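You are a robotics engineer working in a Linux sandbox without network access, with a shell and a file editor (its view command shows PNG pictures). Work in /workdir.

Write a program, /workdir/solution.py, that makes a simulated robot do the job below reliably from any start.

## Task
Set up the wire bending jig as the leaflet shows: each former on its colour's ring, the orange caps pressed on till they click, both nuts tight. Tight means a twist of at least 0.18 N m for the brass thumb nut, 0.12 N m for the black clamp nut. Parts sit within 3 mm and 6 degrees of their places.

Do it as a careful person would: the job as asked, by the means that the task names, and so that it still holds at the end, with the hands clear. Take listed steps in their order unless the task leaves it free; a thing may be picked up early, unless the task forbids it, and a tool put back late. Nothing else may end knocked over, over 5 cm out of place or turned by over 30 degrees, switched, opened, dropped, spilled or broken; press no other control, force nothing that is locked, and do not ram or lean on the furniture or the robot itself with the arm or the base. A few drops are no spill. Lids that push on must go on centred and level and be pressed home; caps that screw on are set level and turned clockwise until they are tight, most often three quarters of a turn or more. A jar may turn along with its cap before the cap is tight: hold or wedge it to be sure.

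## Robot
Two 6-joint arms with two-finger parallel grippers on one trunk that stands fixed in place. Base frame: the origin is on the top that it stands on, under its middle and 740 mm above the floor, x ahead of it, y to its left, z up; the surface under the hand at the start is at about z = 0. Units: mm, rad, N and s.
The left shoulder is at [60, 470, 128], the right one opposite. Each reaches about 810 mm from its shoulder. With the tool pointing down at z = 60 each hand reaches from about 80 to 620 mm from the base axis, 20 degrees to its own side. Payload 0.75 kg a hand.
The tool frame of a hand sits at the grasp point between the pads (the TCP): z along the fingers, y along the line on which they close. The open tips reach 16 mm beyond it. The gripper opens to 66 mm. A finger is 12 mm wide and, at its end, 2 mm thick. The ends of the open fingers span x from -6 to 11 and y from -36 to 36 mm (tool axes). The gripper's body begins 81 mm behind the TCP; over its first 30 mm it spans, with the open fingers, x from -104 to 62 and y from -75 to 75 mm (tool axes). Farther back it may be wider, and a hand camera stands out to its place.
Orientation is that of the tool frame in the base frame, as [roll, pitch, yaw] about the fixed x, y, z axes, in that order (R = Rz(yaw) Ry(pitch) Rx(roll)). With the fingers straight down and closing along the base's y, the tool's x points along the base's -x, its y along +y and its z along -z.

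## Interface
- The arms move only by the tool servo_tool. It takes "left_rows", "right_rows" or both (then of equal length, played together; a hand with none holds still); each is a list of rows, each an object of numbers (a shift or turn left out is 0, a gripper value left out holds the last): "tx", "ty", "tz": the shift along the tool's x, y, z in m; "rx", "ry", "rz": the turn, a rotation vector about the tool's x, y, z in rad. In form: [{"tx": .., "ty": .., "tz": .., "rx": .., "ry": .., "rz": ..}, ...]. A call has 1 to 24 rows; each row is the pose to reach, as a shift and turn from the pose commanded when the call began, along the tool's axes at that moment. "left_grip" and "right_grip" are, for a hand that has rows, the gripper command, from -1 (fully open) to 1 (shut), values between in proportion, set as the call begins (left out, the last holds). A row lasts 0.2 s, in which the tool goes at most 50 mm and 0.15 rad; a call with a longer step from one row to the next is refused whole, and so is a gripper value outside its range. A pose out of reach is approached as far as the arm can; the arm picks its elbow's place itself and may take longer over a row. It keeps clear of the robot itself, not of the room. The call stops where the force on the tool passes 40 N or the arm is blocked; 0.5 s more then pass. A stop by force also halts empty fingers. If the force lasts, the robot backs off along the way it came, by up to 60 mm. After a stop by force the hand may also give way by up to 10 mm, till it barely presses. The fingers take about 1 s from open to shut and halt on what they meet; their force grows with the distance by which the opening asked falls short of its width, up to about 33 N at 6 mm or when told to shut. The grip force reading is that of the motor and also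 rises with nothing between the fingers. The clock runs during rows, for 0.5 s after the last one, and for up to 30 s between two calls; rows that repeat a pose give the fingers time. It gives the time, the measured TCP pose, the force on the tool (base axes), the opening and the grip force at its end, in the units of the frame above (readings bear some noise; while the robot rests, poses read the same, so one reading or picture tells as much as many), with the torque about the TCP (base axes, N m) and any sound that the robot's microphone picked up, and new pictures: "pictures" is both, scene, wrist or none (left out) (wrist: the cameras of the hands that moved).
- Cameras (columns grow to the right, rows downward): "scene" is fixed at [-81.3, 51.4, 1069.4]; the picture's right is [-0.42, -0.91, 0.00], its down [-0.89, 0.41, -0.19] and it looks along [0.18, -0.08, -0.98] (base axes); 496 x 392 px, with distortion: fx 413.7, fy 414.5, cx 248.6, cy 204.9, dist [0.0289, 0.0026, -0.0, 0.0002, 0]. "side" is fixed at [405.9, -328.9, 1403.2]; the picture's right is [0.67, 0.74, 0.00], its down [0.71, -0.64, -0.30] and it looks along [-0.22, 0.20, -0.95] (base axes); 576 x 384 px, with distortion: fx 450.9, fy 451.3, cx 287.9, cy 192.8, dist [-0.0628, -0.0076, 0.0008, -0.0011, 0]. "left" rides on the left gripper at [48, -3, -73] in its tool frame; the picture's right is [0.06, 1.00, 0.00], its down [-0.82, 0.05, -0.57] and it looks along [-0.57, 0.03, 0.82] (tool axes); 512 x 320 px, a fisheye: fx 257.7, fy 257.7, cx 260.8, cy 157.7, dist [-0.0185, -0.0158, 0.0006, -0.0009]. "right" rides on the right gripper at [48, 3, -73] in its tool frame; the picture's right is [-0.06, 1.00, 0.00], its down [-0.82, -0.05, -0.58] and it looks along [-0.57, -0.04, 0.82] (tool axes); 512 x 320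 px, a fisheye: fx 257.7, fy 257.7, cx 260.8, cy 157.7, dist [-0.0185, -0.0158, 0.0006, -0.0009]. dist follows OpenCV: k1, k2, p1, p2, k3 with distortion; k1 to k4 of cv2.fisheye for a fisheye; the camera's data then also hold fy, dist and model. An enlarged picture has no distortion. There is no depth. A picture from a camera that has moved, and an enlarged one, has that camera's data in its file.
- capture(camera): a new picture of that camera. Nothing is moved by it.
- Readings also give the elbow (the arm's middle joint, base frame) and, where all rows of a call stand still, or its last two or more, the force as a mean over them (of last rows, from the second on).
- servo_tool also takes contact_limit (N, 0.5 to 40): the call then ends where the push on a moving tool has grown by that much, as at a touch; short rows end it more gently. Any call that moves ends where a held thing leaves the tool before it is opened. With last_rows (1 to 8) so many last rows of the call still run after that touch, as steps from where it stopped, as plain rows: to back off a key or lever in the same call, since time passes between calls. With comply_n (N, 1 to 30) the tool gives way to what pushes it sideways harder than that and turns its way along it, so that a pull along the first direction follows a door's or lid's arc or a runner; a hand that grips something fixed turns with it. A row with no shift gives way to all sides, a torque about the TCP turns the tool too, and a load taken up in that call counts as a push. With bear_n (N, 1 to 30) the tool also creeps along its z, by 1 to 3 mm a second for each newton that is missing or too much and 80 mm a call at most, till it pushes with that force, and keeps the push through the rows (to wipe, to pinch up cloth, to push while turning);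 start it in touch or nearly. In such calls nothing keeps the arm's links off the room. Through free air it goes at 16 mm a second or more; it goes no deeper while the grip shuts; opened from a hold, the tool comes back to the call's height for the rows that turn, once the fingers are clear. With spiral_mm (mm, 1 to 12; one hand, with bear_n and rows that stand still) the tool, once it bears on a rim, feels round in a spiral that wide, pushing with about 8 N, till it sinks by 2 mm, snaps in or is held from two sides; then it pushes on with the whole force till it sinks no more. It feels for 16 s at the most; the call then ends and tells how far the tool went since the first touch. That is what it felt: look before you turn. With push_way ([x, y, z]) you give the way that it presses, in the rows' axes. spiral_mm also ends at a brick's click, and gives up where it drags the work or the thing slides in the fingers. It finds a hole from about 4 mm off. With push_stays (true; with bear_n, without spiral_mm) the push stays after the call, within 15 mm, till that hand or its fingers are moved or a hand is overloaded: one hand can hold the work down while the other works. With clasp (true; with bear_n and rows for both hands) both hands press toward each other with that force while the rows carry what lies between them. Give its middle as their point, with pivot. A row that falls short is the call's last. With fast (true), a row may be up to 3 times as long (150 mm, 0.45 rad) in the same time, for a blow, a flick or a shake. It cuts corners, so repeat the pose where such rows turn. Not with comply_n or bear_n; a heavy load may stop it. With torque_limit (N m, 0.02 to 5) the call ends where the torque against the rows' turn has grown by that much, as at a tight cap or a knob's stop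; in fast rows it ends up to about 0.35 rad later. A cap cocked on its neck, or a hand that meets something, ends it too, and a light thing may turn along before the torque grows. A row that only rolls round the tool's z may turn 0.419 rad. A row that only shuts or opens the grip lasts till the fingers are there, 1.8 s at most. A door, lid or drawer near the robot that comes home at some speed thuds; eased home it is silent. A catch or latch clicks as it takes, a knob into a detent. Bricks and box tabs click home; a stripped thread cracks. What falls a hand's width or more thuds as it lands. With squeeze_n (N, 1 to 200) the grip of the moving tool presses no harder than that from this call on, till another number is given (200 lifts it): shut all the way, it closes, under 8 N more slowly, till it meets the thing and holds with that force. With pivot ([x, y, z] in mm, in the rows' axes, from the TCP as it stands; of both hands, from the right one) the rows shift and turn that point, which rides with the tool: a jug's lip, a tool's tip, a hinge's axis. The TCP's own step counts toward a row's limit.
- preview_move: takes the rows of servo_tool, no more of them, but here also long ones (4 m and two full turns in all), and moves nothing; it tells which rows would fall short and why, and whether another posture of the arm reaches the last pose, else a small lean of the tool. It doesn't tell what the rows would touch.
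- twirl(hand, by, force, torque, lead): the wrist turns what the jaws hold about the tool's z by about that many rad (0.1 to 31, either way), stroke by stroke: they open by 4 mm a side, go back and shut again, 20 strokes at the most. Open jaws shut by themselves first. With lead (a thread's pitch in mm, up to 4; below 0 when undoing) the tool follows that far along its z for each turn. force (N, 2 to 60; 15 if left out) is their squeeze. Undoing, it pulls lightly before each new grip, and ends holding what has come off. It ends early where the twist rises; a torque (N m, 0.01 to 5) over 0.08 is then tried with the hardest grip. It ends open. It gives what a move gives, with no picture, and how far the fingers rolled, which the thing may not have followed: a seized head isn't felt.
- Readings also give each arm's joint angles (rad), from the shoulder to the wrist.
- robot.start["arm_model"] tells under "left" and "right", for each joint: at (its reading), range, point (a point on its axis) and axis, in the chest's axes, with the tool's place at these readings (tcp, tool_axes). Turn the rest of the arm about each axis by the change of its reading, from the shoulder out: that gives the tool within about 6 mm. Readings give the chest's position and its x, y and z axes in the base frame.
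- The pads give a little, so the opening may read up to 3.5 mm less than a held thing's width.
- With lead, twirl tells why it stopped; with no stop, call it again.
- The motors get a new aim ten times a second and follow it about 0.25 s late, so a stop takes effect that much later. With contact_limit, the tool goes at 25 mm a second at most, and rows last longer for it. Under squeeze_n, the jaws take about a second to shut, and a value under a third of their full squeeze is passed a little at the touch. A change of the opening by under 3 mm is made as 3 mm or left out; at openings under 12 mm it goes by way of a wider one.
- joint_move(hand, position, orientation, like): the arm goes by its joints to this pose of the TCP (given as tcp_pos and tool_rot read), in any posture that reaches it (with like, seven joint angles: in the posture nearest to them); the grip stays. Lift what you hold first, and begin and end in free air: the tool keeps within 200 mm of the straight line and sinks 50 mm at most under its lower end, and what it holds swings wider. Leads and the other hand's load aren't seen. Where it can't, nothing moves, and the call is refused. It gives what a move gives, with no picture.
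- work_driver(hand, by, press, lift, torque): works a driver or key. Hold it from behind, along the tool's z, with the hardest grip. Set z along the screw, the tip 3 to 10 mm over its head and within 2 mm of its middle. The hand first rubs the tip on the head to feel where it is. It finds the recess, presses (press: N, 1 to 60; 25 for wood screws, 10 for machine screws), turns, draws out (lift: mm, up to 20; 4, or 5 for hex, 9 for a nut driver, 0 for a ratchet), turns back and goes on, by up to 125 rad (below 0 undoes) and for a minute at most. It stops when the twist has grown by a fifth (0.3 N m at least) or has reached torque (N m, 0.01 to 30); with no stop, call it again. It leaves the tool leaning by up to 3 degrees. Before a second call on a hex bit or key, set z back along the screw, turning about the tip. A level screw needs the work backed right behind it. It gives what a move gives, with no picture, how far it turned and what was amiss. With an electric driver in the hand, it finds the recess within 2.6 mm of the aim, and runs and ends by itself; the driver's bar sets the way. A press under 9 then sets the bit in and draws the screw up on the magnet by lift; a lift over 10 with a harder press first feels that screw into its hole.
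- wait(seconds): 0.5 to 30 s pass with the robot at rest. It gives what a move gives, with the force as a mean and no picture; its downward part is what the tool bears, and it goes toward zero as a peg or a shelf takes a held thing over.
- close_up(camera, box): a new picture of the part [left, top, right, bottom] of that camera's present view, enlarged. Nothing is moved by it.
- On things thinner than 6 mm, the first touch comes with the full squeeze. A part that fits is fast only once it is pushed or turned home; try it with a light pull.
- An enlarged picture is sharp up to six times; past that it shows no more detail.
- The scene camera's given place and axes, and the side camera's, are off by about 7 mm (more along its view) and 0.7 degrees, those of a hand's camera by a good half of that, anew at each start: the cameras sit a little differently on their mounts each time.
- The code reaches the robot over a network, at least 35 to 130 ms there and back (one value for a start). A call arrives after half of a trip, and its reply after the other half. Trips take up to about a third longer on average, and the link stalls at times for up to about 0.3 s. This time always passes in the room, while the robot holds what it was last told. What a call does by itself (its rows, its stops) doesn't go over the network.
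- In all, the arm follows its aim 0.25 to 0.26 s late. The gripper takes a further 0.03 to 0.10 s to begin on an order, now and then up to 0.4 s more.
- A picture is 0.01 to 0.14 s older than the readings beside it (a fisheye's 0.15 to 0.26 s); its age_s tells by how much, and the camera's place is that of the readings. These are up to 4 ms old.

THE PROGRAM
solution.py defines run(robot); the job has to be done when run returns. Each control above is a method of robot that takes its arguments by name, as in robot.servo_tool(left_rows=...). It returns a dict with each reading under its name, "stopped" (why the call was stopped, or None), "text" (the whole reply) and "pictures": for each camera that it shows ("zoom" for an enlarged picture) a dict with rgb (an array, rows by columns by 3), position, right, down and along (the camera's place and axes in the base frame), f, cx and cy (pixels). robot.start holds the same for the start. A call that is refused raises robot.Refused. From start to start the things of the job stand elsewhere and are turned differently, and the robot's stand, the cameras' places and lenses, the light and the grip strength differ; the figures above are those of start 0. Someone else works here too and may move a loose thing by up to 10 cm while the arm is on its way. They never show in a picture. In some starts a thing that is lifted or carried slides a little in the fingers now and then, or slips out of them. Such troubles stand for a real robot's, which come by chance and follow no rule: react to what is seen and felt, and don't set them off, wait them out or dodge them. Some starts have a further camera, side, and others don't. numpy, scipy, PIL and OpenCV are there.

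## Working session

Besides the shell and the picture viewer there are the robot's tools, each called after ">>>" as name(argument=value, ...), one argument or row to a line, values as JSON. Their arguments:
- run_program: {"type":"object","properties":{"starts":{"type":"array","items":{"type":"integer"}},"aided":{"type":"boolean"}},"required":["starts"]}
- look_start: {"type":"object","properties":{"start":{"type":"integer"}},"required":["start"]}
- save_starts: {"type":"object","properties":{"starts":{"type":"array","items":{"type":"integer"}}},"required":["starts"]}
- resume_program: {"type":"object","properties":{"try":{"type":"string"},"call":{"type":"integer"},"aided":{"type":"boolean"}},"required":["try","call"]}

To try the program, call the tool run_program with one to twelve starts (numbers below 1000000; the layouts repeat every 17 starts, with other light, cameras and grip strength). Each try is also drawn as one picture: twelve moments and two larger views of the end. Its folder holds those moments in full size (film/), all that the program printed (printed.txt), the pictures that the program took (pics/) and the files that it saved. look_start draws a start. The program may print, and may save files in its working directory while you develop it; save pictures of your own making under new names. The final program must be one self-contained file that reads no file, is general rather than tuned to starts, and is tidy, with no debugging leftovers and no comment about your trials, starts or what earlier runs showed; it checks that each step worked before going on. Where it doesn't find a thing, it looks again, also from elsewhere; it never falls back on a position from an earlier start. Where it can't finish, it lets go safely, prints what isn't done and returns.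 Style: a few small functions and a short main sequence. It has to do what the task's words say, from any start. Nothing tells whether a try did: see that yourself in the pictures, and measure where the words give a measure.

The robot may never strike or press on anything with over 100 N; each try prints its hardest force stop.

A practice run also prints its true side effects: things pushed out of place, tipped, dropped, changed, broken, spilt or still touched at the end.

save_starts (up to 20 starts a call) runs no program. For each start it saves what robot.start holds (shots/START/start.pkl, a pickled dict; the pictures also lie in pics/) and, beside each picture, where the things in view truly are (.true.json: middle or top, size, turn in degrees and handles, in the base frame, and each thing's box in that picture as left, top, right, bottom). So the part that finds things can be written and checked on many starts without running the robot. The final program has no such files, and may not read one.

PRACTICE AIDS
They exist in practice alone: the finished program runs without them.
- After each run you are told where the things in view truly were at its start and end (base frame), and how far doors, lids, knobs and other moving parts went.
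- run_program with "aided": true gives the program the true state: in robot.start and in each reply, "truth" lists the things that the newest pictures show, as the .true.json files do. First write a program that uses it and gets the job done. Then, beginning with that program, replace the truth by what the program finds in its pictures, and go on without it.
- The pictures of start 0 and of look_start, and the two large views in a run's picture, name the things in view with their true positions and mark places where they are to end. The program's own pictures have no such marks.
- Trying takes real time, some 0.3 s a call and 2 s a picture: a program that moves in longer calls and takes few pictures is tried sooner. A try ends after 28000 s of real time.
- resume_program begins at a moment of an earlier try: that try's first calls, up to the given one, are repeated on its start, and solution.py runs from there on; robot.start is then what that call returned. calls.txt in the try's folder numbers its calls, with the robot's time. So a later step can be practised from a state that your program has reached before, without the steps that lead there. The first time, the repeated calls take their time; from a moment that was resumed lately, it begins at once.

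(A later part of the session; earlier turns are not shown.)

```bash
cd /workdir && cat src/a_base.py src/b_sight.py
```

```text
"""Sets up the wire bending jig in the leaflet's order.

Lengths are in mm and angles in rad. Poses are 4 x 4 matrices in the bench frame, whose origin lies
on the table under the middle of the jig plate. Each arm learns where its hand and camera truly are
from its views of the plate; parts are found by fitting their shapes to the hand cameras' pictures.
"""
import re
from contextlib import suppress
from dataclasses import dataclass, field
from functools import cached_property, lru_cache
from itertools import product

import cv2
import numpy as np
from numpy.linalg import inv, norm
from scipy import ndimage
from scipy.interpolate import CubicSpline
from scipy.linalg import block_diag
from scipy.spatial.transform import Rotation

# ---------------------------------------------------------------- geometry

X, Y, Z = np.eye(3)
LEFT, RIGHT = 1, -1


class Setback(Exception):
    """A step did not work and has to be tried anew."""


def unit(v):
    return v / np.maximum(norm(v, axis=-1, keepdims=True), 1e-9)


def dot(a, b):
    return (a * b).sum(-1)


def angle(a, b):
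    return np.arccos(np.clip(dot(unit(a), unit(b)), -1, 1))


def heading(a):
    return np.stack([np.cos(a), np.sin(a), np.zeros_like(a)], -1)


def frame(origin=(0, 0, 0), axes=np.eye(3)):
    origin = np.asarray(origin, float)
    pose = np.zeros(np.broadcast_shapes(origin.shape[:-1], axes.shape[:-2]) + (4, 4))
    pose[..., :3, :3], pose[..., :3, 3], pose[..., 3, 3] = axes, origin, 1
    return pose


def turn(vector):
    """The pose that turns by a rotation vector."""
    vector = np.array(vector, float)
    return frame(axes=Rotation.from_rotvec(vector.reshape(-1, 3)).as_matrix().reshape(vector.shape + (3,)))


def to_pose(step):
    """The pose for six numbers: a shift and a rotation vector."""
    return frame(step[..., :3]) @ turn(step[..., 3:])


def to_step(pose):
    vector = Rotation.from_matrix(pose[..., :3, :3].reshape(-1, 3, 3)).as_rotvec()
    return np.concatenate([pose[..., :3, 3], vector.reshape(pose.shape[:-2] + (3,))], -1)


def rotate(pose, vectors):
    return vectors @ np.swapaxes(pose[..., :3, :3], -1, -2)


def apply(pose, points):
    return rotate(pose, points) + (pose[..., None, :3, 3] if pose.ndim > 2 else pose[:3, 3])


def spin(angles, axis=Z):
    return turn(np.multiply.outer(angles, axis))


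def circle(count):
    return np.arange(count) * 2 * np.pi / count


def downward(place, yaw, pitch=0.0, roll=0.0):
    """A tool pose with the fingers down and the camera looking ahead along the yaw."""
    return frame(place) @ spin(yaw) @ spin(np.pi + pitch, Y) @ spin(roll, X)


def robust_step(slopes, misses, scales, prior, pull, weights=1.0):
    """Solves slopes @ step = misses despite outliers; the prior draws the step toward pull."""
    step = np.zeros((slopes.shape[-1], 1))
    for scale in scales:
        trust = weights / (1 + (((slopes @ step)[..., 0] - misses) / scale) ** 2) ** 2
        weighted = np.swapaxes(slopes * trust[..., None], -1, -2)
        information = weighted @ slopes
        step = np.linalg.solve(information + prior, weighted @ misses[..., None] + prior @ pull[..., None])
    return step[..., 0], information


# ---------------------------------------------------------------- the jig and its parts

SHEET, MAT_HEIGHT = 15.0, 10.0
MAT_HALF = np.array([90.0, 100.0])
SHEET_HALF = np.array([75.3, 170.3])
RINGS = {"red": (36, -62, 23.2), "green": (46, -126, 15.7), "blue": (-2, -146, 12.7),
         "yellow": (-38, -82, 19.2), "purple": (-46, -28, 9.7)}
AXLES = [(24, 8), (-16, 33), (24, 58)]
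SPINDLE, STUD, SOCKET = (28, 130), (-56, -148), (-40, 98)
PRINTED_WIRE = [[(6.5, 149.1), (-9.8, 141.2), (-25.4, 132.1), (-33.4, 123.2), (-38.7, 112.4)],
                [(-25.9, 82), (-16.4, 74.6), (-0.8, 66), (4.3, 62.6), (8, 57.8), (7.7, 52.2), (1.9, 40.9),
                 (0.1, 35.2), (0.8, 29.7), (6.3, 18.1), (8.3, 12.6), (7.5, 7.2), (2.8, 2.9), (-8.7, -2.5),
                 (-31, -10.3)]]


# ---------------------------------------------------------------- pictures

ANY, GREY = (-99, 999), (-1, 0.26)
BLACK, TABLE_COLOUR = (ANY, GREY, (-1, 0.45)), ((95, 180), (0.1, 0.45), ANY)
TIP = np.array([2.6, 0.0, 16.0])
FINGER_END = np.array([(8.66, 7.15, -16), (5, 1.43, 0), (5, -0.07, 0), (-5, -0.07, 0), (-10.38, 1.38, -16)])
FINGER_OUTLINE = np.array([(-28, 3.5, -66), (-5.5, -0.4, 0.5), (5.3, -0.4, 0.5), (5.3, 1.9, 0.5), (15, 16, -40),
                           (24, 15, -52), (25, 27, -53), (10, 45, -80), (-20, 5, -90)])


def both_fingers(points, gap):
    """Points given from one fingertip, as they lie on each finger in the tool frame."""
    return [(points + TIP + gap / 2 * Y) * [1, side, 1] for side in (1, -1)]


def along_line(corners, fractions):
    return np.concatenate([a + np.outer(fractions, b - a) for a, b in zip(corners, corners[1:])])


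def sample(image, pixels):
    """The image's values at an array of pixel places."""
    flat = np.float32(pixels).reshape(-1, 2)
    padded = np.resize(flat, (len(flat) // 512 + 1, 512, 2))
    values = cv2.remap(image, padded, None, cv2.INTER_LINEAR, borderMode=cv2.BORDER_REPLICATE)
    return values.reshape((-1,) + image.shape[2:])[:len(flat)].reshape(pixels.shape[:-1] + image.shape[2:])


class Shot:
    """A hand camera's picture, with the camera's pose."""

    def __init__(self, data, tool, mount, gap, white):
        self.data, self.pose, self.mount, self.gap = data, tool @ mount, mount, gap
        self.rgb = np.float32(data["rgb"] / (255 * white))
        self.fisheye = data.get("model") == "fisheye"
        self.middle = np.array([data["cx"], data["cy"]])

    @property
    def tool(self):
        return self.pose @ inv(self.mount)

    def pixels(self, points):
        """Where points given in the camera's frame show."""
        if self.fisheye:
            off = norm(points[..., :2], axis=-1) + 1e-9
            bearing = np.minimum(np.arctan2(off, points[..., 2]), 1.5)
            scale = bearing * np.polyval([*self.data["dist"][::-1], 1], bearing ** 2) / off
        else:
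            scale = 1 / np.maximum(points[..., 2], 1)
        return self.middle + self.data["f"] * scale[..., None] * points[..., :2]

    def project(self, points):
        return self.pixels(apply(inv(self.pose), points))

    @cached_property
    def clear(self):
        """1 where the view is blocked neither by the fingers nor by the picture's rim."""
        mask = np.zeros(self.rgb.shape[:2], np.float32)
        mask[3:-3, 3:-3] = 1
        if self.fisheye:
            mask *= cv2.circle(np.zeros_like(mask), tuple(map(int, self.middle)), 250, 1, -1)
        for outline in both_fingers(FINGER_OUTLINE, self.gap):
            points = along_line(np.vstack([outline, outline[:1]]), np.arange(8) / 8)
            cv2.fillPoly(mask, [np.int32(self.pixels(apply(inv(self.mount), points)))], 0)
        return cv2.erode(mask, np.ones((5, 5)))

    @cached_property
    def smooth(self):
        return cv2.GaussianBlur(self.rgb, (0, 0), 0.6 if self.fisheye else 1.0)

    @cached_property
    def hsv(self):
        hue, saturation, value = cv2.split(cv2.cvtColor(self.smooth, cv2.COLOR_RGB2HSV))
        return (hue + 40) % 360 - 40, saturation * value / (value + 0.05), value

    def likeness(self, colour):
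        """From 0 to 1, how well each pixel lies in these ranges of hue, saturation and value."""
        inside = np.prod([np.clip(0.5 + np.minimum(channel - low, high - channel) / blur, 0, 1)
                          for channel, (low, high), blur in zip(self.hsv, colour, (8, 0.1, 0.2))], 0)
        return inside * (1 - self.likeness(TABLE_COLOUR)) if colour[1] == GREY else inside

    def shows(self, pixels):
        return sample(self.clear, pixels) > 0.9

    def covered(self, bodies):
        """1 where one of these clouds of points hides the view."""
        mask = np.zeros_like(self.clear)
        for points in bodies:
            cv2.fillConvexPoly(mask, cv2.convexHull(np.int32(self.project(points))), 1)
        return cv2.dilate(mask, np.ones((5, 5)))

    def across(self, pose, points, tangents):
        """For edge points of a body at a pose: pixels, edge normals and their response to a move of the body."""
        moved = inv(self.pose) @ pose @ to_pose(np.vstack([np.zeros(6), 1e-4 * np.eye(6)]))
        pixels = self.pixels(apply(moved, points))
        normals = unit(self.pixels(apply(moved[0], points + 0.1 * tangents)) - pixels[0])[:, ::-1] * [1, -1]
        return pixels[0], normals, dot(pixels[1:] - pixels[0], normals).T / 1e-4


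def profiles(image, pixels, normals, offsets):
    """The image's values across each edge point, averaged a little along the edge."""
    lines = pixels[:, None] + offsets[:, None] * normals[:, None]
    return sum(sample(image, lines + side * normals[:, None, ::-1] * [1, -1]) for side in (-1.2, 0, 1.2)) / 3


def peaks(response, offsets):
    """The offset and height of each row's peak; a peak at the row's end has no height."""
    rows, best = np.arange(len(response)), response.argmax(1)
    inner = np.clip(best, 1, len(offsets) - 2)
    before, at, after = (response[rows, inner + k] for k in (-1, 0, 1))
    shift = np.clip(0.5 * (before - after) / np.minimum(before - 2 * at + after, -1e-9), -1, 1)
    return offsets[inner] + shift * (offsets[1] - offsets[0]), at * (best == inner)


def brightening(image, pixels, normals, reach, lines=False):
    """The offset and strength of the steepest rise (for lines: the deepest dip) across each edge point."""
    offsets = np.arange(-reach - 3, reach + 3.01, 0.5)
    values = profiles(image, pixels, normals, offsets)
    response = np.where(np.reshape(lines, (-1, 1)), 7.5 * ndimage.gaussian_filter1d(values, 2.5, order=2),
                        2 * ndimage.gaussian_filter1d(values, 1.5, order=1))
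    return peaks(response[:, 6:-6], offsets[6:-6])


@lru_cache
def sheet_marks():
    """Points on the sheet's border (sort 0), rings (1) and printed wire (2), with their tangents."""
    marks = []
    for out in (X, -X, Y, -Y):
        side = np.cross(Z, out)
        reach, length = abs(out[:2]) @ SHEET_HALF, abs(side[:2]) @ SHEET_HALF
        marks += [(reach * out + s * side, side, 0) for s in np.arange(3 - length, length - 2, 3)]
    for x, y, radius in RINGS.values():
        for out, side in product(heading(np.arange(0, 2 * np.pi, 3 / radius)), (1, -1)):
            marks.append(([x, y, 0] + (radius + 2.1 * side) * out, side * np.cross(out, Z), 1))
    for wire in PRINTED_WIRE:
        run = np.r_[0, np.cumsum(norm(np.diff(wire, axis=0), axis=1))]
        curve = CubicSpline(run, np.c_[wire, 0 * run])
        marks += [(curve(s), unit(curve(s, 1)), 2) for s in np.arange(0, run[-1], 2)]
    points, tangents, sorts = map(np.array, zip(*marks))
    return points + SHEET * Z, tangents, sorts


def track_plate(shot, reaches, doubt, cover=None):
    """Corrects the shot's pose by the plate's print. Returns the covariance of the tool's pose, or None."""
    points, tangents, sorts = sheet_marks()
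    image = shot.rgb.min(2) / np.percentile(shot.rgb.min(2), 95)
    visible = shot.clear if cover is None else shot.clear * (1 - cover)
    tool = believed = shot.tool
    nearness = np.minimum(170 / norm(points - shot.pose[:3, 3], axis=1), 1) ** np.where(sorts == 0, 5, 1)
    points, tangents = apply(inv(tool), points), rotate(inv(tool), tangents)
    prior = np.diag(np.repeat([0.3, 60], 3) ** 2) / doubt ** 2
    for reach in reaches:
        pixels, normals, slopes = shot.across(tool, points, tangents)
        misses, strength = brightening(image, pixels, normals, reach, sorts == 2)
        seen = (sample(visible, pixels) > 0.9) & ((sorts == 0) | (reach < 10))
        used = seen & (strength > 0.025) & (sample(visible, pixels + misses[:, None] * normals) > 0.9)
        step, information = robust_step(slopes[used], misses[used], np.geomspace(reach, max(0.3, reach / 12), 7),
                                        prior, to_step(inv(tool) @ believed), nearness[used])
        tool = tool @ to_pose(step)
    agreeing = (abs(slopes @ step - misses)[used] < 0.8).sum()
    if agreeing < max(70, 0.45 * seen.sum()):
        return None
    shot.pose = believed @ inv(tool) @ shot.pose
    return 0.5 ** 2 * inv(information + 1e-6 * np.eye(6))


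def table_grid(low, high, pitch, height):
    xs, ys = (np.arange(a, b, pitch) for a, b in zip(low, high))
    return np.stack(np.broadcast_arrays(xs[:, None], ys, float(height)), -1)


def from_above(shots, images, grid):
    """The pictures laid onto a level grid and averaged, the steeper views counting for more."""
    total, weights = 0, 1e-9
    for shot, image in zip(shots, images):
        pixels = shot.project(grid)
        weight = shot.shows(pixels) * unit(shot.pose[:3, 3] - grid)[..., 2] ** 6
        total, weights = total + weight * sample(image, pixels), weights + weight
    return total / weights, weights > 0.02


def spot(view, grid, half, yaws):
    """The pose of the rectangle inside which a view from above is most positive, and round which most negative."""
    cells, yaws = table_grid((-220, -220), (221, 221), grid[1, 0, 0] - grid[0, 0, 0], 0), np.radians(yaws)
    outside = ((abs(rotate(turn(-yaw * Z), cells)[..., :2]) - half).max(-1) for yaw in yaws)
    matches = np.array([cv2.filter2D(view, -1, np.interp(out, (-2, 2, 12, 16), (1, -1, -1, 0)),
                                     borderType=cv2.BORDER_CONSTANT) for out in outside])
    k, i, j = np.unravel_index(matches.argmax(), matches.shape)
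    return frame(grid[i, j] * [1, 1, 0]) @ turn(yaws[k] * Z)


def spot_plate(shot):
    """The plate's rough pose in the base frame: where a bright sheet of its size lies on darker ground."""
    grid = table_grid((-120, -500), (680, 500), 4, SHEET)
    light = np.clip(shot.rgb.min(2) / np.percentile(shot.rgb.min(2), 95), 0.35, 0.75) - 0.55
    return spot(sample(light * shot.clear, shot.project(grid)), grid, SHEET_HALF, range(-30, 31, 3))


def sheet_colour(shot):
    """The tint that the white sheet has in this camera."""
    pixels = shot.project(table_grid(-SHEET_HALF + 5, SHEET_HALF - 4, 5, SHEET))
    colours = sample(np.float32(shot.data["rgb"]), pixels)[shot.shows(pixels)]
    colours = colours[colours.max(1) <= max(245, np.percentile(colours.max(1), 30))]
    return np.median(colours / (colours.mean(1, keepdims=True) + 1e-6), 0)


def fit_mount(shots):
    """The camera's pose in the tool frame, from the outline of the fingertips; None if it doesn't show."""
    change = np.eye(4)
    prior = np.diag(np.repeat([0.05, 1500], 3) ** 2)
    for reach in (60, 50, 35, 20, 10, 5, 3, 3):
        found = []
        for shot in shots:
            image = np.log(shot.rgb.mean(2) + 0.15)
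            for outline, side in zip(both_fingers(FINGER_END, shot.gap), (1, -1)):
                long_edges = np.repeat([True, False, True, True], 12)
                points = along_line(outline, np.linspace(0.12, 0.88, 12))[long_edges]
                tangents = side * np.repeat(unit(outline[:-1] - outline[1:]), 12, 0)[long_edges]
                pixels, normals, slopes = shot.across(shot.tool @ change, points, tangents)
                misses, strength = brightening(image, pixels, normals, reach)
                found.append(np.c_[slopes, misses][strength > 0.03])
        found = np.vstack(found)
        step, _ = robust_step(found[:, :6], found[:, 6], np.geomspace(reach, reach / 4, 6), prior, -to_step(change))
        change = change @ to_pose(step)
    agreeing = (abs(found[:, :6] @ step - found[:, 6]) < 1.5).sum()
    return inv(change) @ shots[0].mount if agreeing > 40 * len(shots) else None
```

```bash
cd /workdir && cat src/d_arm.py src/e_plan.py
```

```text
# ---------------------------------------------------------------- the arms

JOINT_LOW = np.array([-2.2, -0.8, 0.3, -2.2, 0.35, -2.95])
JOINT_HIGH = np.array([2.2, 1.36, 2.8, 2.2, 2.12, 2.95])
FRICTION = np.array([5.3, 8.8, 6.2, 1.6, 1.5, 4.1]) / 1000
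ERROR_SPREAD = np.r_[[0.05] * 6, 0.03, 0.03, 0.02, 0.02, 25, 25, 8, 0.015, 0.015, 0.05, [0.7] * 3, [0.005] * 3]
UNMODELLED = np.diag(np.repeat([0.45, 0.0025], 3) ** 2)
OPEN = 66.0


class Arm:
    """One arm with its camera. Its joints are reckoned from the tool's pose as the motors read it."""

    def __init__(self, robot, name):
        self.robot, self.name, self.side = robot, name, LEFT if name == "left" else RIGHT
        model = robot.start["arm_model"][name]
        links = np.array([*np.array(model["point"])[[1, 3, 5]], model["tcp"]])
        self.shoulder = links[0] + robot.start["chest position"]
        self.lengths = norm(np.diff(links, axis=0), axis=1)
        self.base = frame(self.shoulder)
        self.errors, self.views, self.rest = np.zeros(len(ERROR_SPREAD)), [], np.zeros(6)
        self.white, self.heard = np.ones(3), ""
        self.read(robot.start)
        self.aim = self.joints
        camera = robot.start["pictures"][name]
        axes = Rotation.from_matrix(np.c_[camera["right"], camera["down"], camera["along"]]).as_matrix()
        self.mount = inv(self.forward(self.joints)) @ frame(camera["position"] - self.shoulder, axes)

    def read(self, reply):
        axes = Rotation.from_euler("xyz", reply[self.name + "_tool_rot"]).as_matrix()
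        self.joints = self.backward(frame(reply[self.name + "_tcp_pos"] - self.shoulder, axes))
        self.gap, self.reply = reply[self.name + "_finger_gap"], reply
        self.heard += reply.get("heard", "")
        return reply

    def ask(self, control, **arguments):
        try:
            return getattr(self.robot, control)(**arguments)
        except self.robot.Refused as refusal:
            raise Setback(f"the robot refused a call ({refusal})") from None

    def elbow_and_wrist(self, q):
        out, upper, fore = heading(q[..., 0]), q[..., 1:2], q[..., 1:2] + q[..., 2:3]
        elbow = self.lengths[0] * (out * np.sin(upper) + Z * np.cos(upper))
        return elbow, elbow + self.lengths[1] * (out * np.sin(fore) + Z * np.cos(fore))

    def forward(self, q):
        """The tool's pose from the shoulder, for an arm without errors."""
        pose = frame(self.elbow_and_wrist(q)[1]) @ turn(q[..., :1] * Z) @ turn((q[..., 1:2] + q[..., 2:3]) * Y)
        return pose @ turn(q[..., 3:4] * Z) @ turn(q[..., 4:5] * Y) @ turn(q[..., 5:] * Z) @ frame(self.lengths[2] * Z)

    def backward(self, pose):
        upper, fore, hand = self.lengths
        wrist = pose[..., :3, 3] - hand * pose[..., :3, 2]
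        swing = np.arctan2(wrist[..., 1], wrist[..., 0])
        bend = np.arccos(np.clip((dot(wrist, wrist) - upper ** 2 - fore ** 2) / (2 * upper * fore), -1, 1))
        lean = angle(wrist, Z) - np.arctan2(fore * np.sin(bend), upper + fore * np.cos(bend))
        r = turn(-(lean + bend)[..., None] * Y) @ turn(-swing[..., None] * Z) @ pose
        return np.stack([swing, lean, bend, np.arctan2(r[..., 1, 2], r[..., 0, 2]), angle(r[..., :3, 2], Z),
                         np.arctan2(r[..., 2, 1], -r[..., 2, 0])], -1)

    def bent(self, q, errors):
        """What the joints are truly off by: their offsets and their sag under the arm's weight."""
        upper, fore = np.sin(q[..., 1]), np.sin(q[..., 1] + q[..., 2])
        pitch = np.cos(q[..., 1] + q[..., 2]) * np.sin(q[..., 4]) + fore * np.cos(q[..., 3]) * np.cos(q[..., 4])
        load = np.stack([upper + 0.55 * fore, fore, -fore * np.sin(q[..., 3]) * np.sin(q[..., 4]), pitch], -1)
        return errors[..., :6] + (errors[..., 6:10] * load) @ np.eye(6)[1:5]

    def modelled(self, q, errors):
        arm = self.forward(q + self.bent(q, errors))
        return self.base @ to_pose(errors[..., 10:16]) @ arm @ to_pose(errors[..., 16:])

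    def unexplained(self, q):
        """What the model missed at the latest view of the plate; it fades away from that posture."""
        near = np.exp(-(norm((q - self.views[-1][0])[..., :5], axis=-1) / 0.5) ** 4) if self.views else 0 * q[..., 0]
        return to_pose(near[..., None] * self.rest)

    def pose_at(self, q):
        return self.unexplained(q) @ self.modelled(q, self.errors)

    @property
    def pose(self):
        return self.pose_at(self.joints)

    def joints_for(self, pose, roll=0.0):
        """The posture for a pose, with the last joint within half a turn of roll."""
        base, target = self.base @ to_pose(self.errors[10:16]), pose @ inv(to_pose(self.errors[16:]))
        q = self.backward(inv(base) @ target)
        for _ in range(2):
            q = self.backward(inv(self.unexplained(q) @ base) @ target) - self.bent(q, self.errors)
        q[..., 5] = roll + (q[..., 5] - roll + np.pi) % (2 * np.pi) - np.pi
        return q

    @property
    def foot(self):
        return apply(self.base, self.errors[10:13])

    def drawn_in(self, pose):
        """The pose, moved toward the arm's foot till the elbow is well bent."""
        while self.joints_for(pose)[2] < 0.7:
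            pose = frame(10 * unit(self.foot - pose[:3, 3]) * [1, 1, 0]) @ pose
        return pose

    def learn(self, pose, covariance):
        """Fits the arm's errors anew, now that the tool has been seen at this pose."""
        self.views.append((self.joints, pose, inv(np.linalg.cholesky(covariance + UNMODELLED))))
        q, seen, weights = map(np.array, zip(*self.views[:12], *self.views[12:][-40:]))
        nudges = np.vstack([0 * ERROR_SPREAD, 1e-3 * np.diag(ERROR_SPREAD)])
        for _ in range(3 if len(q) < 6 else 1):
            misses = to_step(inv(self.modelled(q, (self.errors + nudges)[:, None])) @ seen)
            misses = (weights @ misses[..., None]).reshape(len(nudges), -1)
            step, _ = robust_step((misses[0] - misses[1:]).T / 1e-3, misses[0], (1e3, 6, 6), np.eye(len(ERROR_SPREAD)),
                                  -self.errors / ERROR_SPREAD)
            self.errors = self.errors + step * ERROR_SPREAD
        model = self.modelled(self.joints, self.errors)
        miss = UNMODELLED @ np.linalg.solve(covariance + UNMODELLED, to_step(inv(model) @ pose))
        self.rest = to_step(model @ to_pose(miss) @ inv(model))

    def look(self, place=None, width=0.0):
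        """The camera's whole view, or an enlarged one that is about that wide around a place."""
        if place is None:
            data = self.ask("capture", camera=self.name)["pictures"][self.name]
        else:
            whole = Shot(self.robot.start["pictures"][self.name], self.pose, self.mount, self.gap, self.white)
            half = int(np.clip(whole.data["f"] * np.arctan(width / 2 / norm(place - whole.pose[:3, 3])), 28, 158))
            u, v = np.clip(whole.project(place), half, np.array(whole.rgb.shape[1::-1]) - half).astype(int).tolist()
            window = [u - half, v - half, u + half, v + half]
            data = self.ask("close_up", camera=self.name, box=window)["pictures"]["zoom"]
        return Shot(data, self.pose, self.mount, self.gap, self.white)

    def rows(self, postures):
        steps = to_step(inv(self.forward(self.aim)) @ self.forward(np.array(postures))) / np.repeat([1000, 1], 3)
        for before, vector in zip(steps[:, 3:], steps[1:, 3:]):
            vector -= 2 * np.pi * unit(vector) * (norm(vector - before) > np.pi)
        return {self.name + "_rows": [dict(zip(("tx", "ty", "tz", "rx", "ry", "rz"), step)) for step in steps.tolist()]}

    def play(self, path, gap=None, **limit):
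        """Commands a run of joint postures, one a row."""
        grip = {} if gap is None else {self.name + "_grip": float(np.clip(1 - 2 * gap / OPEN, -1, 1))}
        for postures in np.array_split(path, -(-len(path) // 24)):
            stopped = self.read(self.ask("servo_tool", **self.rows(postures), **grip, **limit))["stopped"]
            self.aim = self.joints if stopped else postures[-1]
            if stopped and (not limit or "left the tool" in stopped):
                raise Setback(f"the {self.name} arm was {stopped}")

    def paced(self, corners, speed):
        """Rows along a line of postures, eased in and out, at about that many mm a row."""
        fine = np.vstack([along_line(np.array(corners), np.arange(6) / 6), corners[-1]])
        poses = self.forward(fine)
        steps = to_step(inv(poses[:-1]) @ poses[1:])
        run = np.r_[0, np.cumsum(np.maximum(norm(steps[:, :3], axis=1) / speed, norm(steps[:, 3:], axis=1) / 0.115))]
        pace = np.r_[0.5, np.ones(max(int(np.ceil(run[-1] - 1)), 0)), 0.5]
        return np.transpose([np.interp(np.cumsum(pace) / pace.sum() * run[-1], run, joint) for joint in fine.T])

    def follow(self, corners, speed, gap=None):
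        """Moves along a line of postures, leading each joint by its friction so that it ends on its aim."""
        path = self.paced([self.joints, *corners], speed)
        led = path + FRICTION * np.clip(np.diff([self.joints, *path], axis=0) / 0.001, -1, 1)
        self.play([*led, led[-1], led[-1], path[-1]], gap)

    def anchor(self):
        """In free air, takes what the joints lag behind their aim for an offset of the command."""
        self.aim = self.joints - np.clip(0.7 * (self.joints - self.aim), -0.004, 0.004)

    def line(self, pose, speed=14.0):
        """Moves the tool straight to a pose; where it is held up, it pushes with about 1 N for each mm."""
        start = self.pose
        steps = np.outer(np.arange(1, 5) / 4, to_step(inv(start) @ pose))
        self.follow(self.joints_for(start @ to_pose(steps), self.joints[5]), speed)

    def route(self, pose, height):
        """The postures on the way to a pose, at no less than this height."""
        way, heights = (self.joints, self.joints_for(pose)), np.maximum([self.pose[2, 3], pose[2, 3]], height)
        for count in (2, 22):
            way = np.linspace(*way, count)
            poses = self.pose_at(way)
            poses[:, 2, 3] = np.linspace(*heights, count)
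            way = np.clip(self.joints_for(poses, way[:, 5]), JOINT_LOW - 0.05, JOINT_HIGH + 0.05)
        return way

    def allows(self, above, pose, margin):
        """Whether the robot lets the tool come down to these two poses, and by the margin nearer to its own body."""
        nearer = frame(margin * unit((self.foot - pose[:3, 3]) * [1, 1, 0]))
        postures = [*self.route(above, 150)[::3], *self.joints_for(nearer @ [above, pose])]
        short = self.ask("preview_move", **self.rows(postures)).get(self.name + " hand would fall short", "")
        return all(int(row) < len(postures) - 1 for row in re.findall(r"\d+", short.split("(")[0]))

    def miss(self, pose):
        """How far the fingertips are from where this pose has them."""
        return apply(self.pose, TIP) - apply(pose, TIP)

    def settle(self, pose, tolerance):
        """Works the tool onto a pose against the joints' friction. Returns whether it got near."""
        for _ in range(6):
            if norm(self.miss(pose) * [1, 1, 0.5]) < tolerance or norm(self.miss(pose)) > 5:
                break
            self.anchor()
            self.line(pose)
        return norm(self.miss(pose)) < 3

    def seek(self):
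        """Bears down and feels round in a spiral. A stop at a touch leaves the aim where the tool is."""
        down = -self.pose[2, :3]
        self.play([self.aim] * 4, bear_n=6, spiral_mm=3, push_way=down.tolist())
        if not self.reply["stopped"]:
            self.play([self.backward(self.forward(self.aim) @ frame(6 * down))], contact_limit=0.5)

    def grip(self, gap):
        self.play([self.joints] * 4, gap)


# ---------------------------------------------------------------- planning

ROOMY, SPARE = 30.0, 10.0
PINCH = TIP - 5 * Z
HAND_BODY = np.array([*product((-30, -10, 10, 30), np.linspace(-75, 75, 9), (-100, -81)),
                      *product((44, 64), (-19, 0, 19), (-95, -73)),
                      *product((-112, -96, -79, -62), (-21, 0, 21), (-140, -120, -101)),
                      *product((-40, 40), (-40, 40), (-150, -200))])
FINGER_BODY = np.array([(x, y, -up) for up in (0, 6, 13, 22, 34, 50, 66) for x, y in (
    (5 + 0.34 * up, 0.05 * up), (-5 - 0.34 * up, 0.05 * up), (0, 1.5 + 0.38 * up),
    (5 + 0.23 * up, 1.5 + 0.38 * up), (-5 - 0.23 * up, 1.5 + 0.38 * up))])
ELBOW_BODY = np.array([(-85, 45, 0), (-85, -45, 0)])


def finger_points(poses, *gaps):
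    fingers = (finger for gap in gaps for finger in both_fingers(FINGER_BODY, np.reshape(gap, (-1, 1, 1))))
    return np.hstack([apply(poses, finger) for finger in fingers])


def own_room(arm, q, gaps):
    """About how far the hand keeps from the zone round its arm's foot that the robot keeps it out of."""
    points = np.hstack([apply(arm.forward(q), HAND_BODY), finger_points(arm.forward(q), gaps)])
    return norm((points + 72 * Z) * [1, 1, 1.6], axis=-1).min(1) - 116


def box(pose, *half, rounding=0):
    """A block to keep clear of: its pose, half its size, and the rounding of its upright edges."""
    return pose, np.array(half), rounding


def post(place, radius, top):
    return box(frame([place[0], place[1], 0]), radius, radius, top, rounding=radius)


def fixtures(arms):
    """The blocks for the plate and what stands fixed round it."""
    table, plate = box(frame(-500 * Z), 2000, 2000, 500), box(frame(), *SHEET_HALF + 3, SHEET)
    walls = box(frame(485 * X), 100, 1000, 1000), box(frame(-720 * Y), 1000, 100, 1000)
    mast, socket = post((arms[0].foot + arms[1].foot) / 2, 48, 1000), box(frame([*SOCKET, 0]), 16, 10, SHEET + 9)
    blocks = [table, plate, *walls, mast, socket, post(SPINDLE, 4, SHEET + 54), post(STUD, 3, SHEET + 21)]
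    blocks += [post(place, 3, SHEET + 16) for place in RINGS.values()] + [post(place, 4, SHEET + 23) for place in AXLES]
    for arm in arms:
        blocks += [box(frame(arm.foot * [1, 1, 0]) @ spin(k * np.pi / 4), 102, 42, 10) for k in range(4)]
        blocks += [post(arm.foot, radius, top) for radius, top in ((94, 25), (82, 45), (68, 190))]
    return blocks


def distance(points, blocks):
    """How far each point keeps from the blocks, up to ROOMY. Height above a block counts threefold."""
    flat = points.reshape(-1, 3)
    columns, nearest = np.ascontiguousarray(flat.T), np.full(len(flat), ROOMY)
    for pose, half, rounding in blocks:
        reach = abs(pose[:3, :3]) @ (half + [ROOMY, ROOMY, ROOMY / 3])
        near = np.flatnonzero((abs(columns - pose[:3, 3:]) < reach[:, None]).all(0))
        out = abs(apply(inv(pose), flat[near])) - half + [rounding, rounding, 0]
        beside = norm(np.maximum(out[:, :2], 0), axis=1) + np.minimum(out[:, :2].max(1), 0) - rounding
        nearest[near] = np.minimum(nearest[near], np.maximum(beside, 3 * out[:, 2]))
    return nearest.reshape(points.shape[:-1])


@dataclass
class Bench:
    """What is known of the workplace."""
    arms: list
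    fixed: list = field(default_factory=list)
    mats: dict = field(default_factory=dict)
    parts: list = field(default_factory=list)
    hints: list = field(default_factory=list)

    def blocks(self, without=()):
        parts = [box(part.pose, *part.kind.half, rounding=0 if part.kind is GUIDE else part.kind.half[0])
                 for part in self.parts if part not in without]
        return [*self.fixed, *self.mats.values(), *parts]

    def ground(self, places):
        """The height of the table, mat or plate at each place; infinite where something taller stands."""
        levels = np.array([0, MAT_HEIGHT, SHEET, np.inf])
        return levels[sum(distance(places * [1, 1, 0] + (z + 1) * Z, self.blocks(self.parts)) < 0 for z in levels[:3])]

    def grounds(self, place):
        """The heights on which a part near this place may rest."""
        return np.unique(np.minimum(self.ground(place + 16 * heading(circle(8))), SHEET))

    def room(self, arm, poses, widths=OPEN - SPARE, without=()):
        """How far the hand and the elbow keep from everything at each of these tool poses."""
        q, blocks = arm.joints_for(poses), self.blocks(without)
        elbows = frame(arm.elbow_and_wrist(q)[0]) @ spin(q[:, 0])
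        body = np.hstack([apply(poses, HAND_BODY), apply(arm.base @ elbows, ELBOW_BODY)])
        fingers = finger_points(poses, widths + 2, widths + SPARE)
        return np.minimum(distance(body, blocks).min(1) - 10, distance(fingers, blocks).min(1))

    def strain(self, arm, poses, widths=OPEN - SPARE, without=()):
        """How awkward each tool pose is; infinite where it is out of reach or collides."""
        flat = poses.reshape(-1, 4, 4)
        lean, strain = angle(flat[:, :3, 2], -Z), np.full(len(flat), np.inf)
        usable = np.flatnonzero(lean < max(1.0, lean.min() + 1e-6))
        q = arm.joints_for(flat[usable])
        play = np.minimum(q - JOINT_LOW, JOINT_HIGH - q)
        usable, q, play = (column[play.min(1) > 0] for column in (usable, q, play))
        if len(usable):
            widths = np.broadcast_to(widths, poses.shape[:-2]).ravel()[usable]
            room, own = self.room(arm, flat[usable], widths, without), own_room(arm, q, widths + SPARE)
            crowding = 8 * np.exp(-room / 2) + 0.5 * np.exp(-room / 12) + 3 * np.exp(-own / 9)
            posture = 1.5 * lean[usable] ** 2 + np.exp(-play / 0.2).sum(1)
            strain[usable] = np.where((room > -1) & (own > -20), crowding + posture, np.inf)
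        return strain.reshape(poses.shape[:-2])

    def move(self, arm, pose, gap=None):
        """Takes the tool to a pose by the lowest way that keeps the hand and its load clear."""
        routes, rooms = [arm.route(pose, height) for height in (80, 100, 120, 150, 190, 240)], []
        for route, poses in zip(routes, map(arm.pose_at, routes)):
            load = distance(poses[:, :3, 3] - 36 * Z, self.blocks()).min() - ROOMY
            rooms.append(min(self.room(arm, poses).min() - 12, own_room(arm, route, OPEN).min() - 15, load))
        arm.follow([*routes[np.argmax(rooms)], arm.joints_for(pose)], 36.0, gap)
        arm.anchor()


def likenesses(kind):
    """The turns that leave a part looking the same."""
    return spin(circle(2 if kind is GUIDE else 36))


@lru_cache
def holds_of(kind):
    """The ways to pinch a part, as tool poses in its frame, and how unsure each one is."""
    holds, doubts = [], []
    pitches, best = circle(36), {CLAMP_NUT: 2, THUMB_NUT: 2.5, SPOOL: -6, GUIDE: 1}.get(kind, 8 - kind.half[2])
    middle = PINCH * Z if kind.torque else PINCH  # a nut is held on the axis of the wrist
    for closing, height in product([0 * Z, Z, X, -X] if kind is GUIDE else [0 * Z], (-3, 0, 3)):
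        turns = frame((best + height) * Z) @ turn(closing * np.pi / 2) @ spin(np.pi + pitches, Y)
        for deeper, doubt in ((0, 0), (3, 0.3), (-3, 0.9)):
            holds += list(turns @ frame(deeper * Z - middle))
            doubts += [0.25 * abs(height) + doubt] * len(pitches)
    return np.array(holds), np.array(doubts)


@dataclass
class Journey:
    """The ways to get a part to its seat: straight there, or by putting it down and taking it anew."""
    bench: Bench
    part: Part
    seat: tuple

    def on_pin(self, pose):
        """Whether the part stands upright and nearer to its pin than it could beside it."""
        return norm(pose[:2, 3] - self.seat) < 8 and pose[2, 2] > 0.97

    def on_seat(self, pose):
        return self.on_pin(pose) and abs(pose[2, 3] - self.part.kind.seated(self.seat)[2, 3]) < 2.5

    def nearest_seat(self, pose):
        seats = self.part.kind.seated(self.seat) @ likenesses(self.part.kind)
        return seats[dot(seats[:, :3, 0], pose[:3, 0]).argmax()]

    def to_seat(self, arm, holds):
        """The poses in which the part may go onto its seat, and the strain of each with each hold."""
        kind = self.part.kind
        slant = angle(holds[:, :3, 2], -Z) / (0.06 if kind.torque else 0.55)
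        goals, steep = kind.seated(self.seat) @ likenesses(kind), holds[slant < 1]
        strain = np.full((len(goals), len(holds)), np.inf)
        if len(steep):
            tools = frame(np.outer([0, kind.pin - kind.level + 15], Z))[:, None, None] @ goals[:, None] @ steep
            strain[:, slant < 1] = self.bench.strain(arm, tools, kind.width(steep), [self.part]).max(0)
        return goals, strain + 4 * slant ** 2

    @cached_property
    def rests(self):
        """Poses on free ground in which the part can be put down, upright or on its side, each both ways round."""
        bench, part = self.bench, self.part
        grid = table_grid((-135, -400), (150, 401), 15, 0).reshape(-1, 3)
        heights = bench.ground(grid[:, None] + (norm(part.kind.half) + 8) * heading(circle(8)))
        level = (heights == heights[:, :1]).all(1) & (heights[:, 0] < SHEET)
        grid = grid[level] + heights[level, :1] * Z
        rooms = distance(grid[:, None] + 11 * Z + 40 * heading(circle(8)), bench.blocks([part])).mean(1)
        rooms += 2 * distance(grid + 10 * Z, bench.blocks([part]))
        reaches = np.array([norm((grid - arm.foot)[:, :2], axis=1) for arm in bench.arms])
        handy = 0.1 * abs(reaches.min(0) - 330) + 0.03 * norm(grid - part.place, axis=1)
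        spots = grid[[np.argmax(rooms - handy), np.argmax(rooms - 0.3 * reaches.max(0))]]
        upright = spin(circle(12))
        turns = np.concatenate([upright, upright @ spin(np.pi / 2, X if part.kind is GUIDE else Y)])
        rests = np.concatenate([frame(spot + depth(part.kind, turns)[:, None] * Z) @ turns for spot in spots])
        return rests[:, None] @ spin(circle(2))

    def to_rest(self, arm, holds):
        return self.bench.strain(arm, self.rests[:, :, None] @ holds, self.part.kind.width(holds), [self.part])

    @cached_property
    def onward(self):
        """For each resting place, the least strain of getting the part from there to its seat."""
        holds, doubts = holds_of(self.part.kind)
        seating = np.array([self.to_seat(arm, holds)[1].min(0) for arm in self.bench.arms])
        resting = np.array([self.to_rest(arm, holds).min(1) for arm in self.bench.arms])
        onward = np.full(len(self.rests), np.inf)
        for _ in range(3):
            held = np.minimum(seating, (resting + onward[:, None]).min(1))
            onward = 3 + (resting + held[:, None] + doubts).min((0, 2))
        return onward

    def options(self, starts):
        """For each start of (arm, holds, strain so far): where the part may go, and the strain with each hold."""
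        direct = [self.to_seat(arm, holds) for arm, holds, _ in starts]
        least = min((strain + so_far).min() for (_, strain), (_, _, so_far) in zip(direct, starts))
        if least < 5 + min(np.min(so_far) for _, _, so_far in starts):
            return direct
        onward = self.onward[:, None, None]
        return [(np.vstack([goals, *self.rests]), np.vstack([strain, *self.to_rest(arm, holds) + onward]))
                for (goals, strain), (arm, holds, _) in zip(direct, starts)]

    def grasps(self, failed):
        """The arms, holds and poses of the part for picking it up, best first and unlike the failed tool poses."""
        kind, arms, (holds, doubts) = self.part.kind, self.bench.arms, holds_of(self.part.kind)
        poses = self.part.pose @ likenesses(kind)
        tools = poses[:, None] @ holds
        for tool in failed:
            doubts = doubts + 2 * np.exp(-3 * ((tools - tool)[..., :3, :3] ** 2).sum((-1, -2)))
        starts = [(arm, holds, self.bench.strain(arm, tools, kind.width(holds), [self.part]) + doubts) for arm in arms]
        options = self.options([(arm, holds, strain.min(0)) for arm, _, strain in starts])
        totals = np.array([strain + onward.min(0) for (_, _, strain), (_, onward) in zip(starts, options)])
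        best = np.argsort(totals, None)[:min(np.isfinite(totals).sum(), 150)]
        return [(arms[a], holds[h], poses[p]) for a, p, h in zip(*np.unravel_index(best, totals.shape))]

    def goal(self, arm, hold):
        """Where to put the part, held so."""
        (goals, strain), = self.options([(arm, hold[None], 0)])
        if np.isinf(strain.min()):
            raise Setback(f"the {self.part.kind.name} cannot be put down as it is held")
        return goals[strain.argmin()]
```

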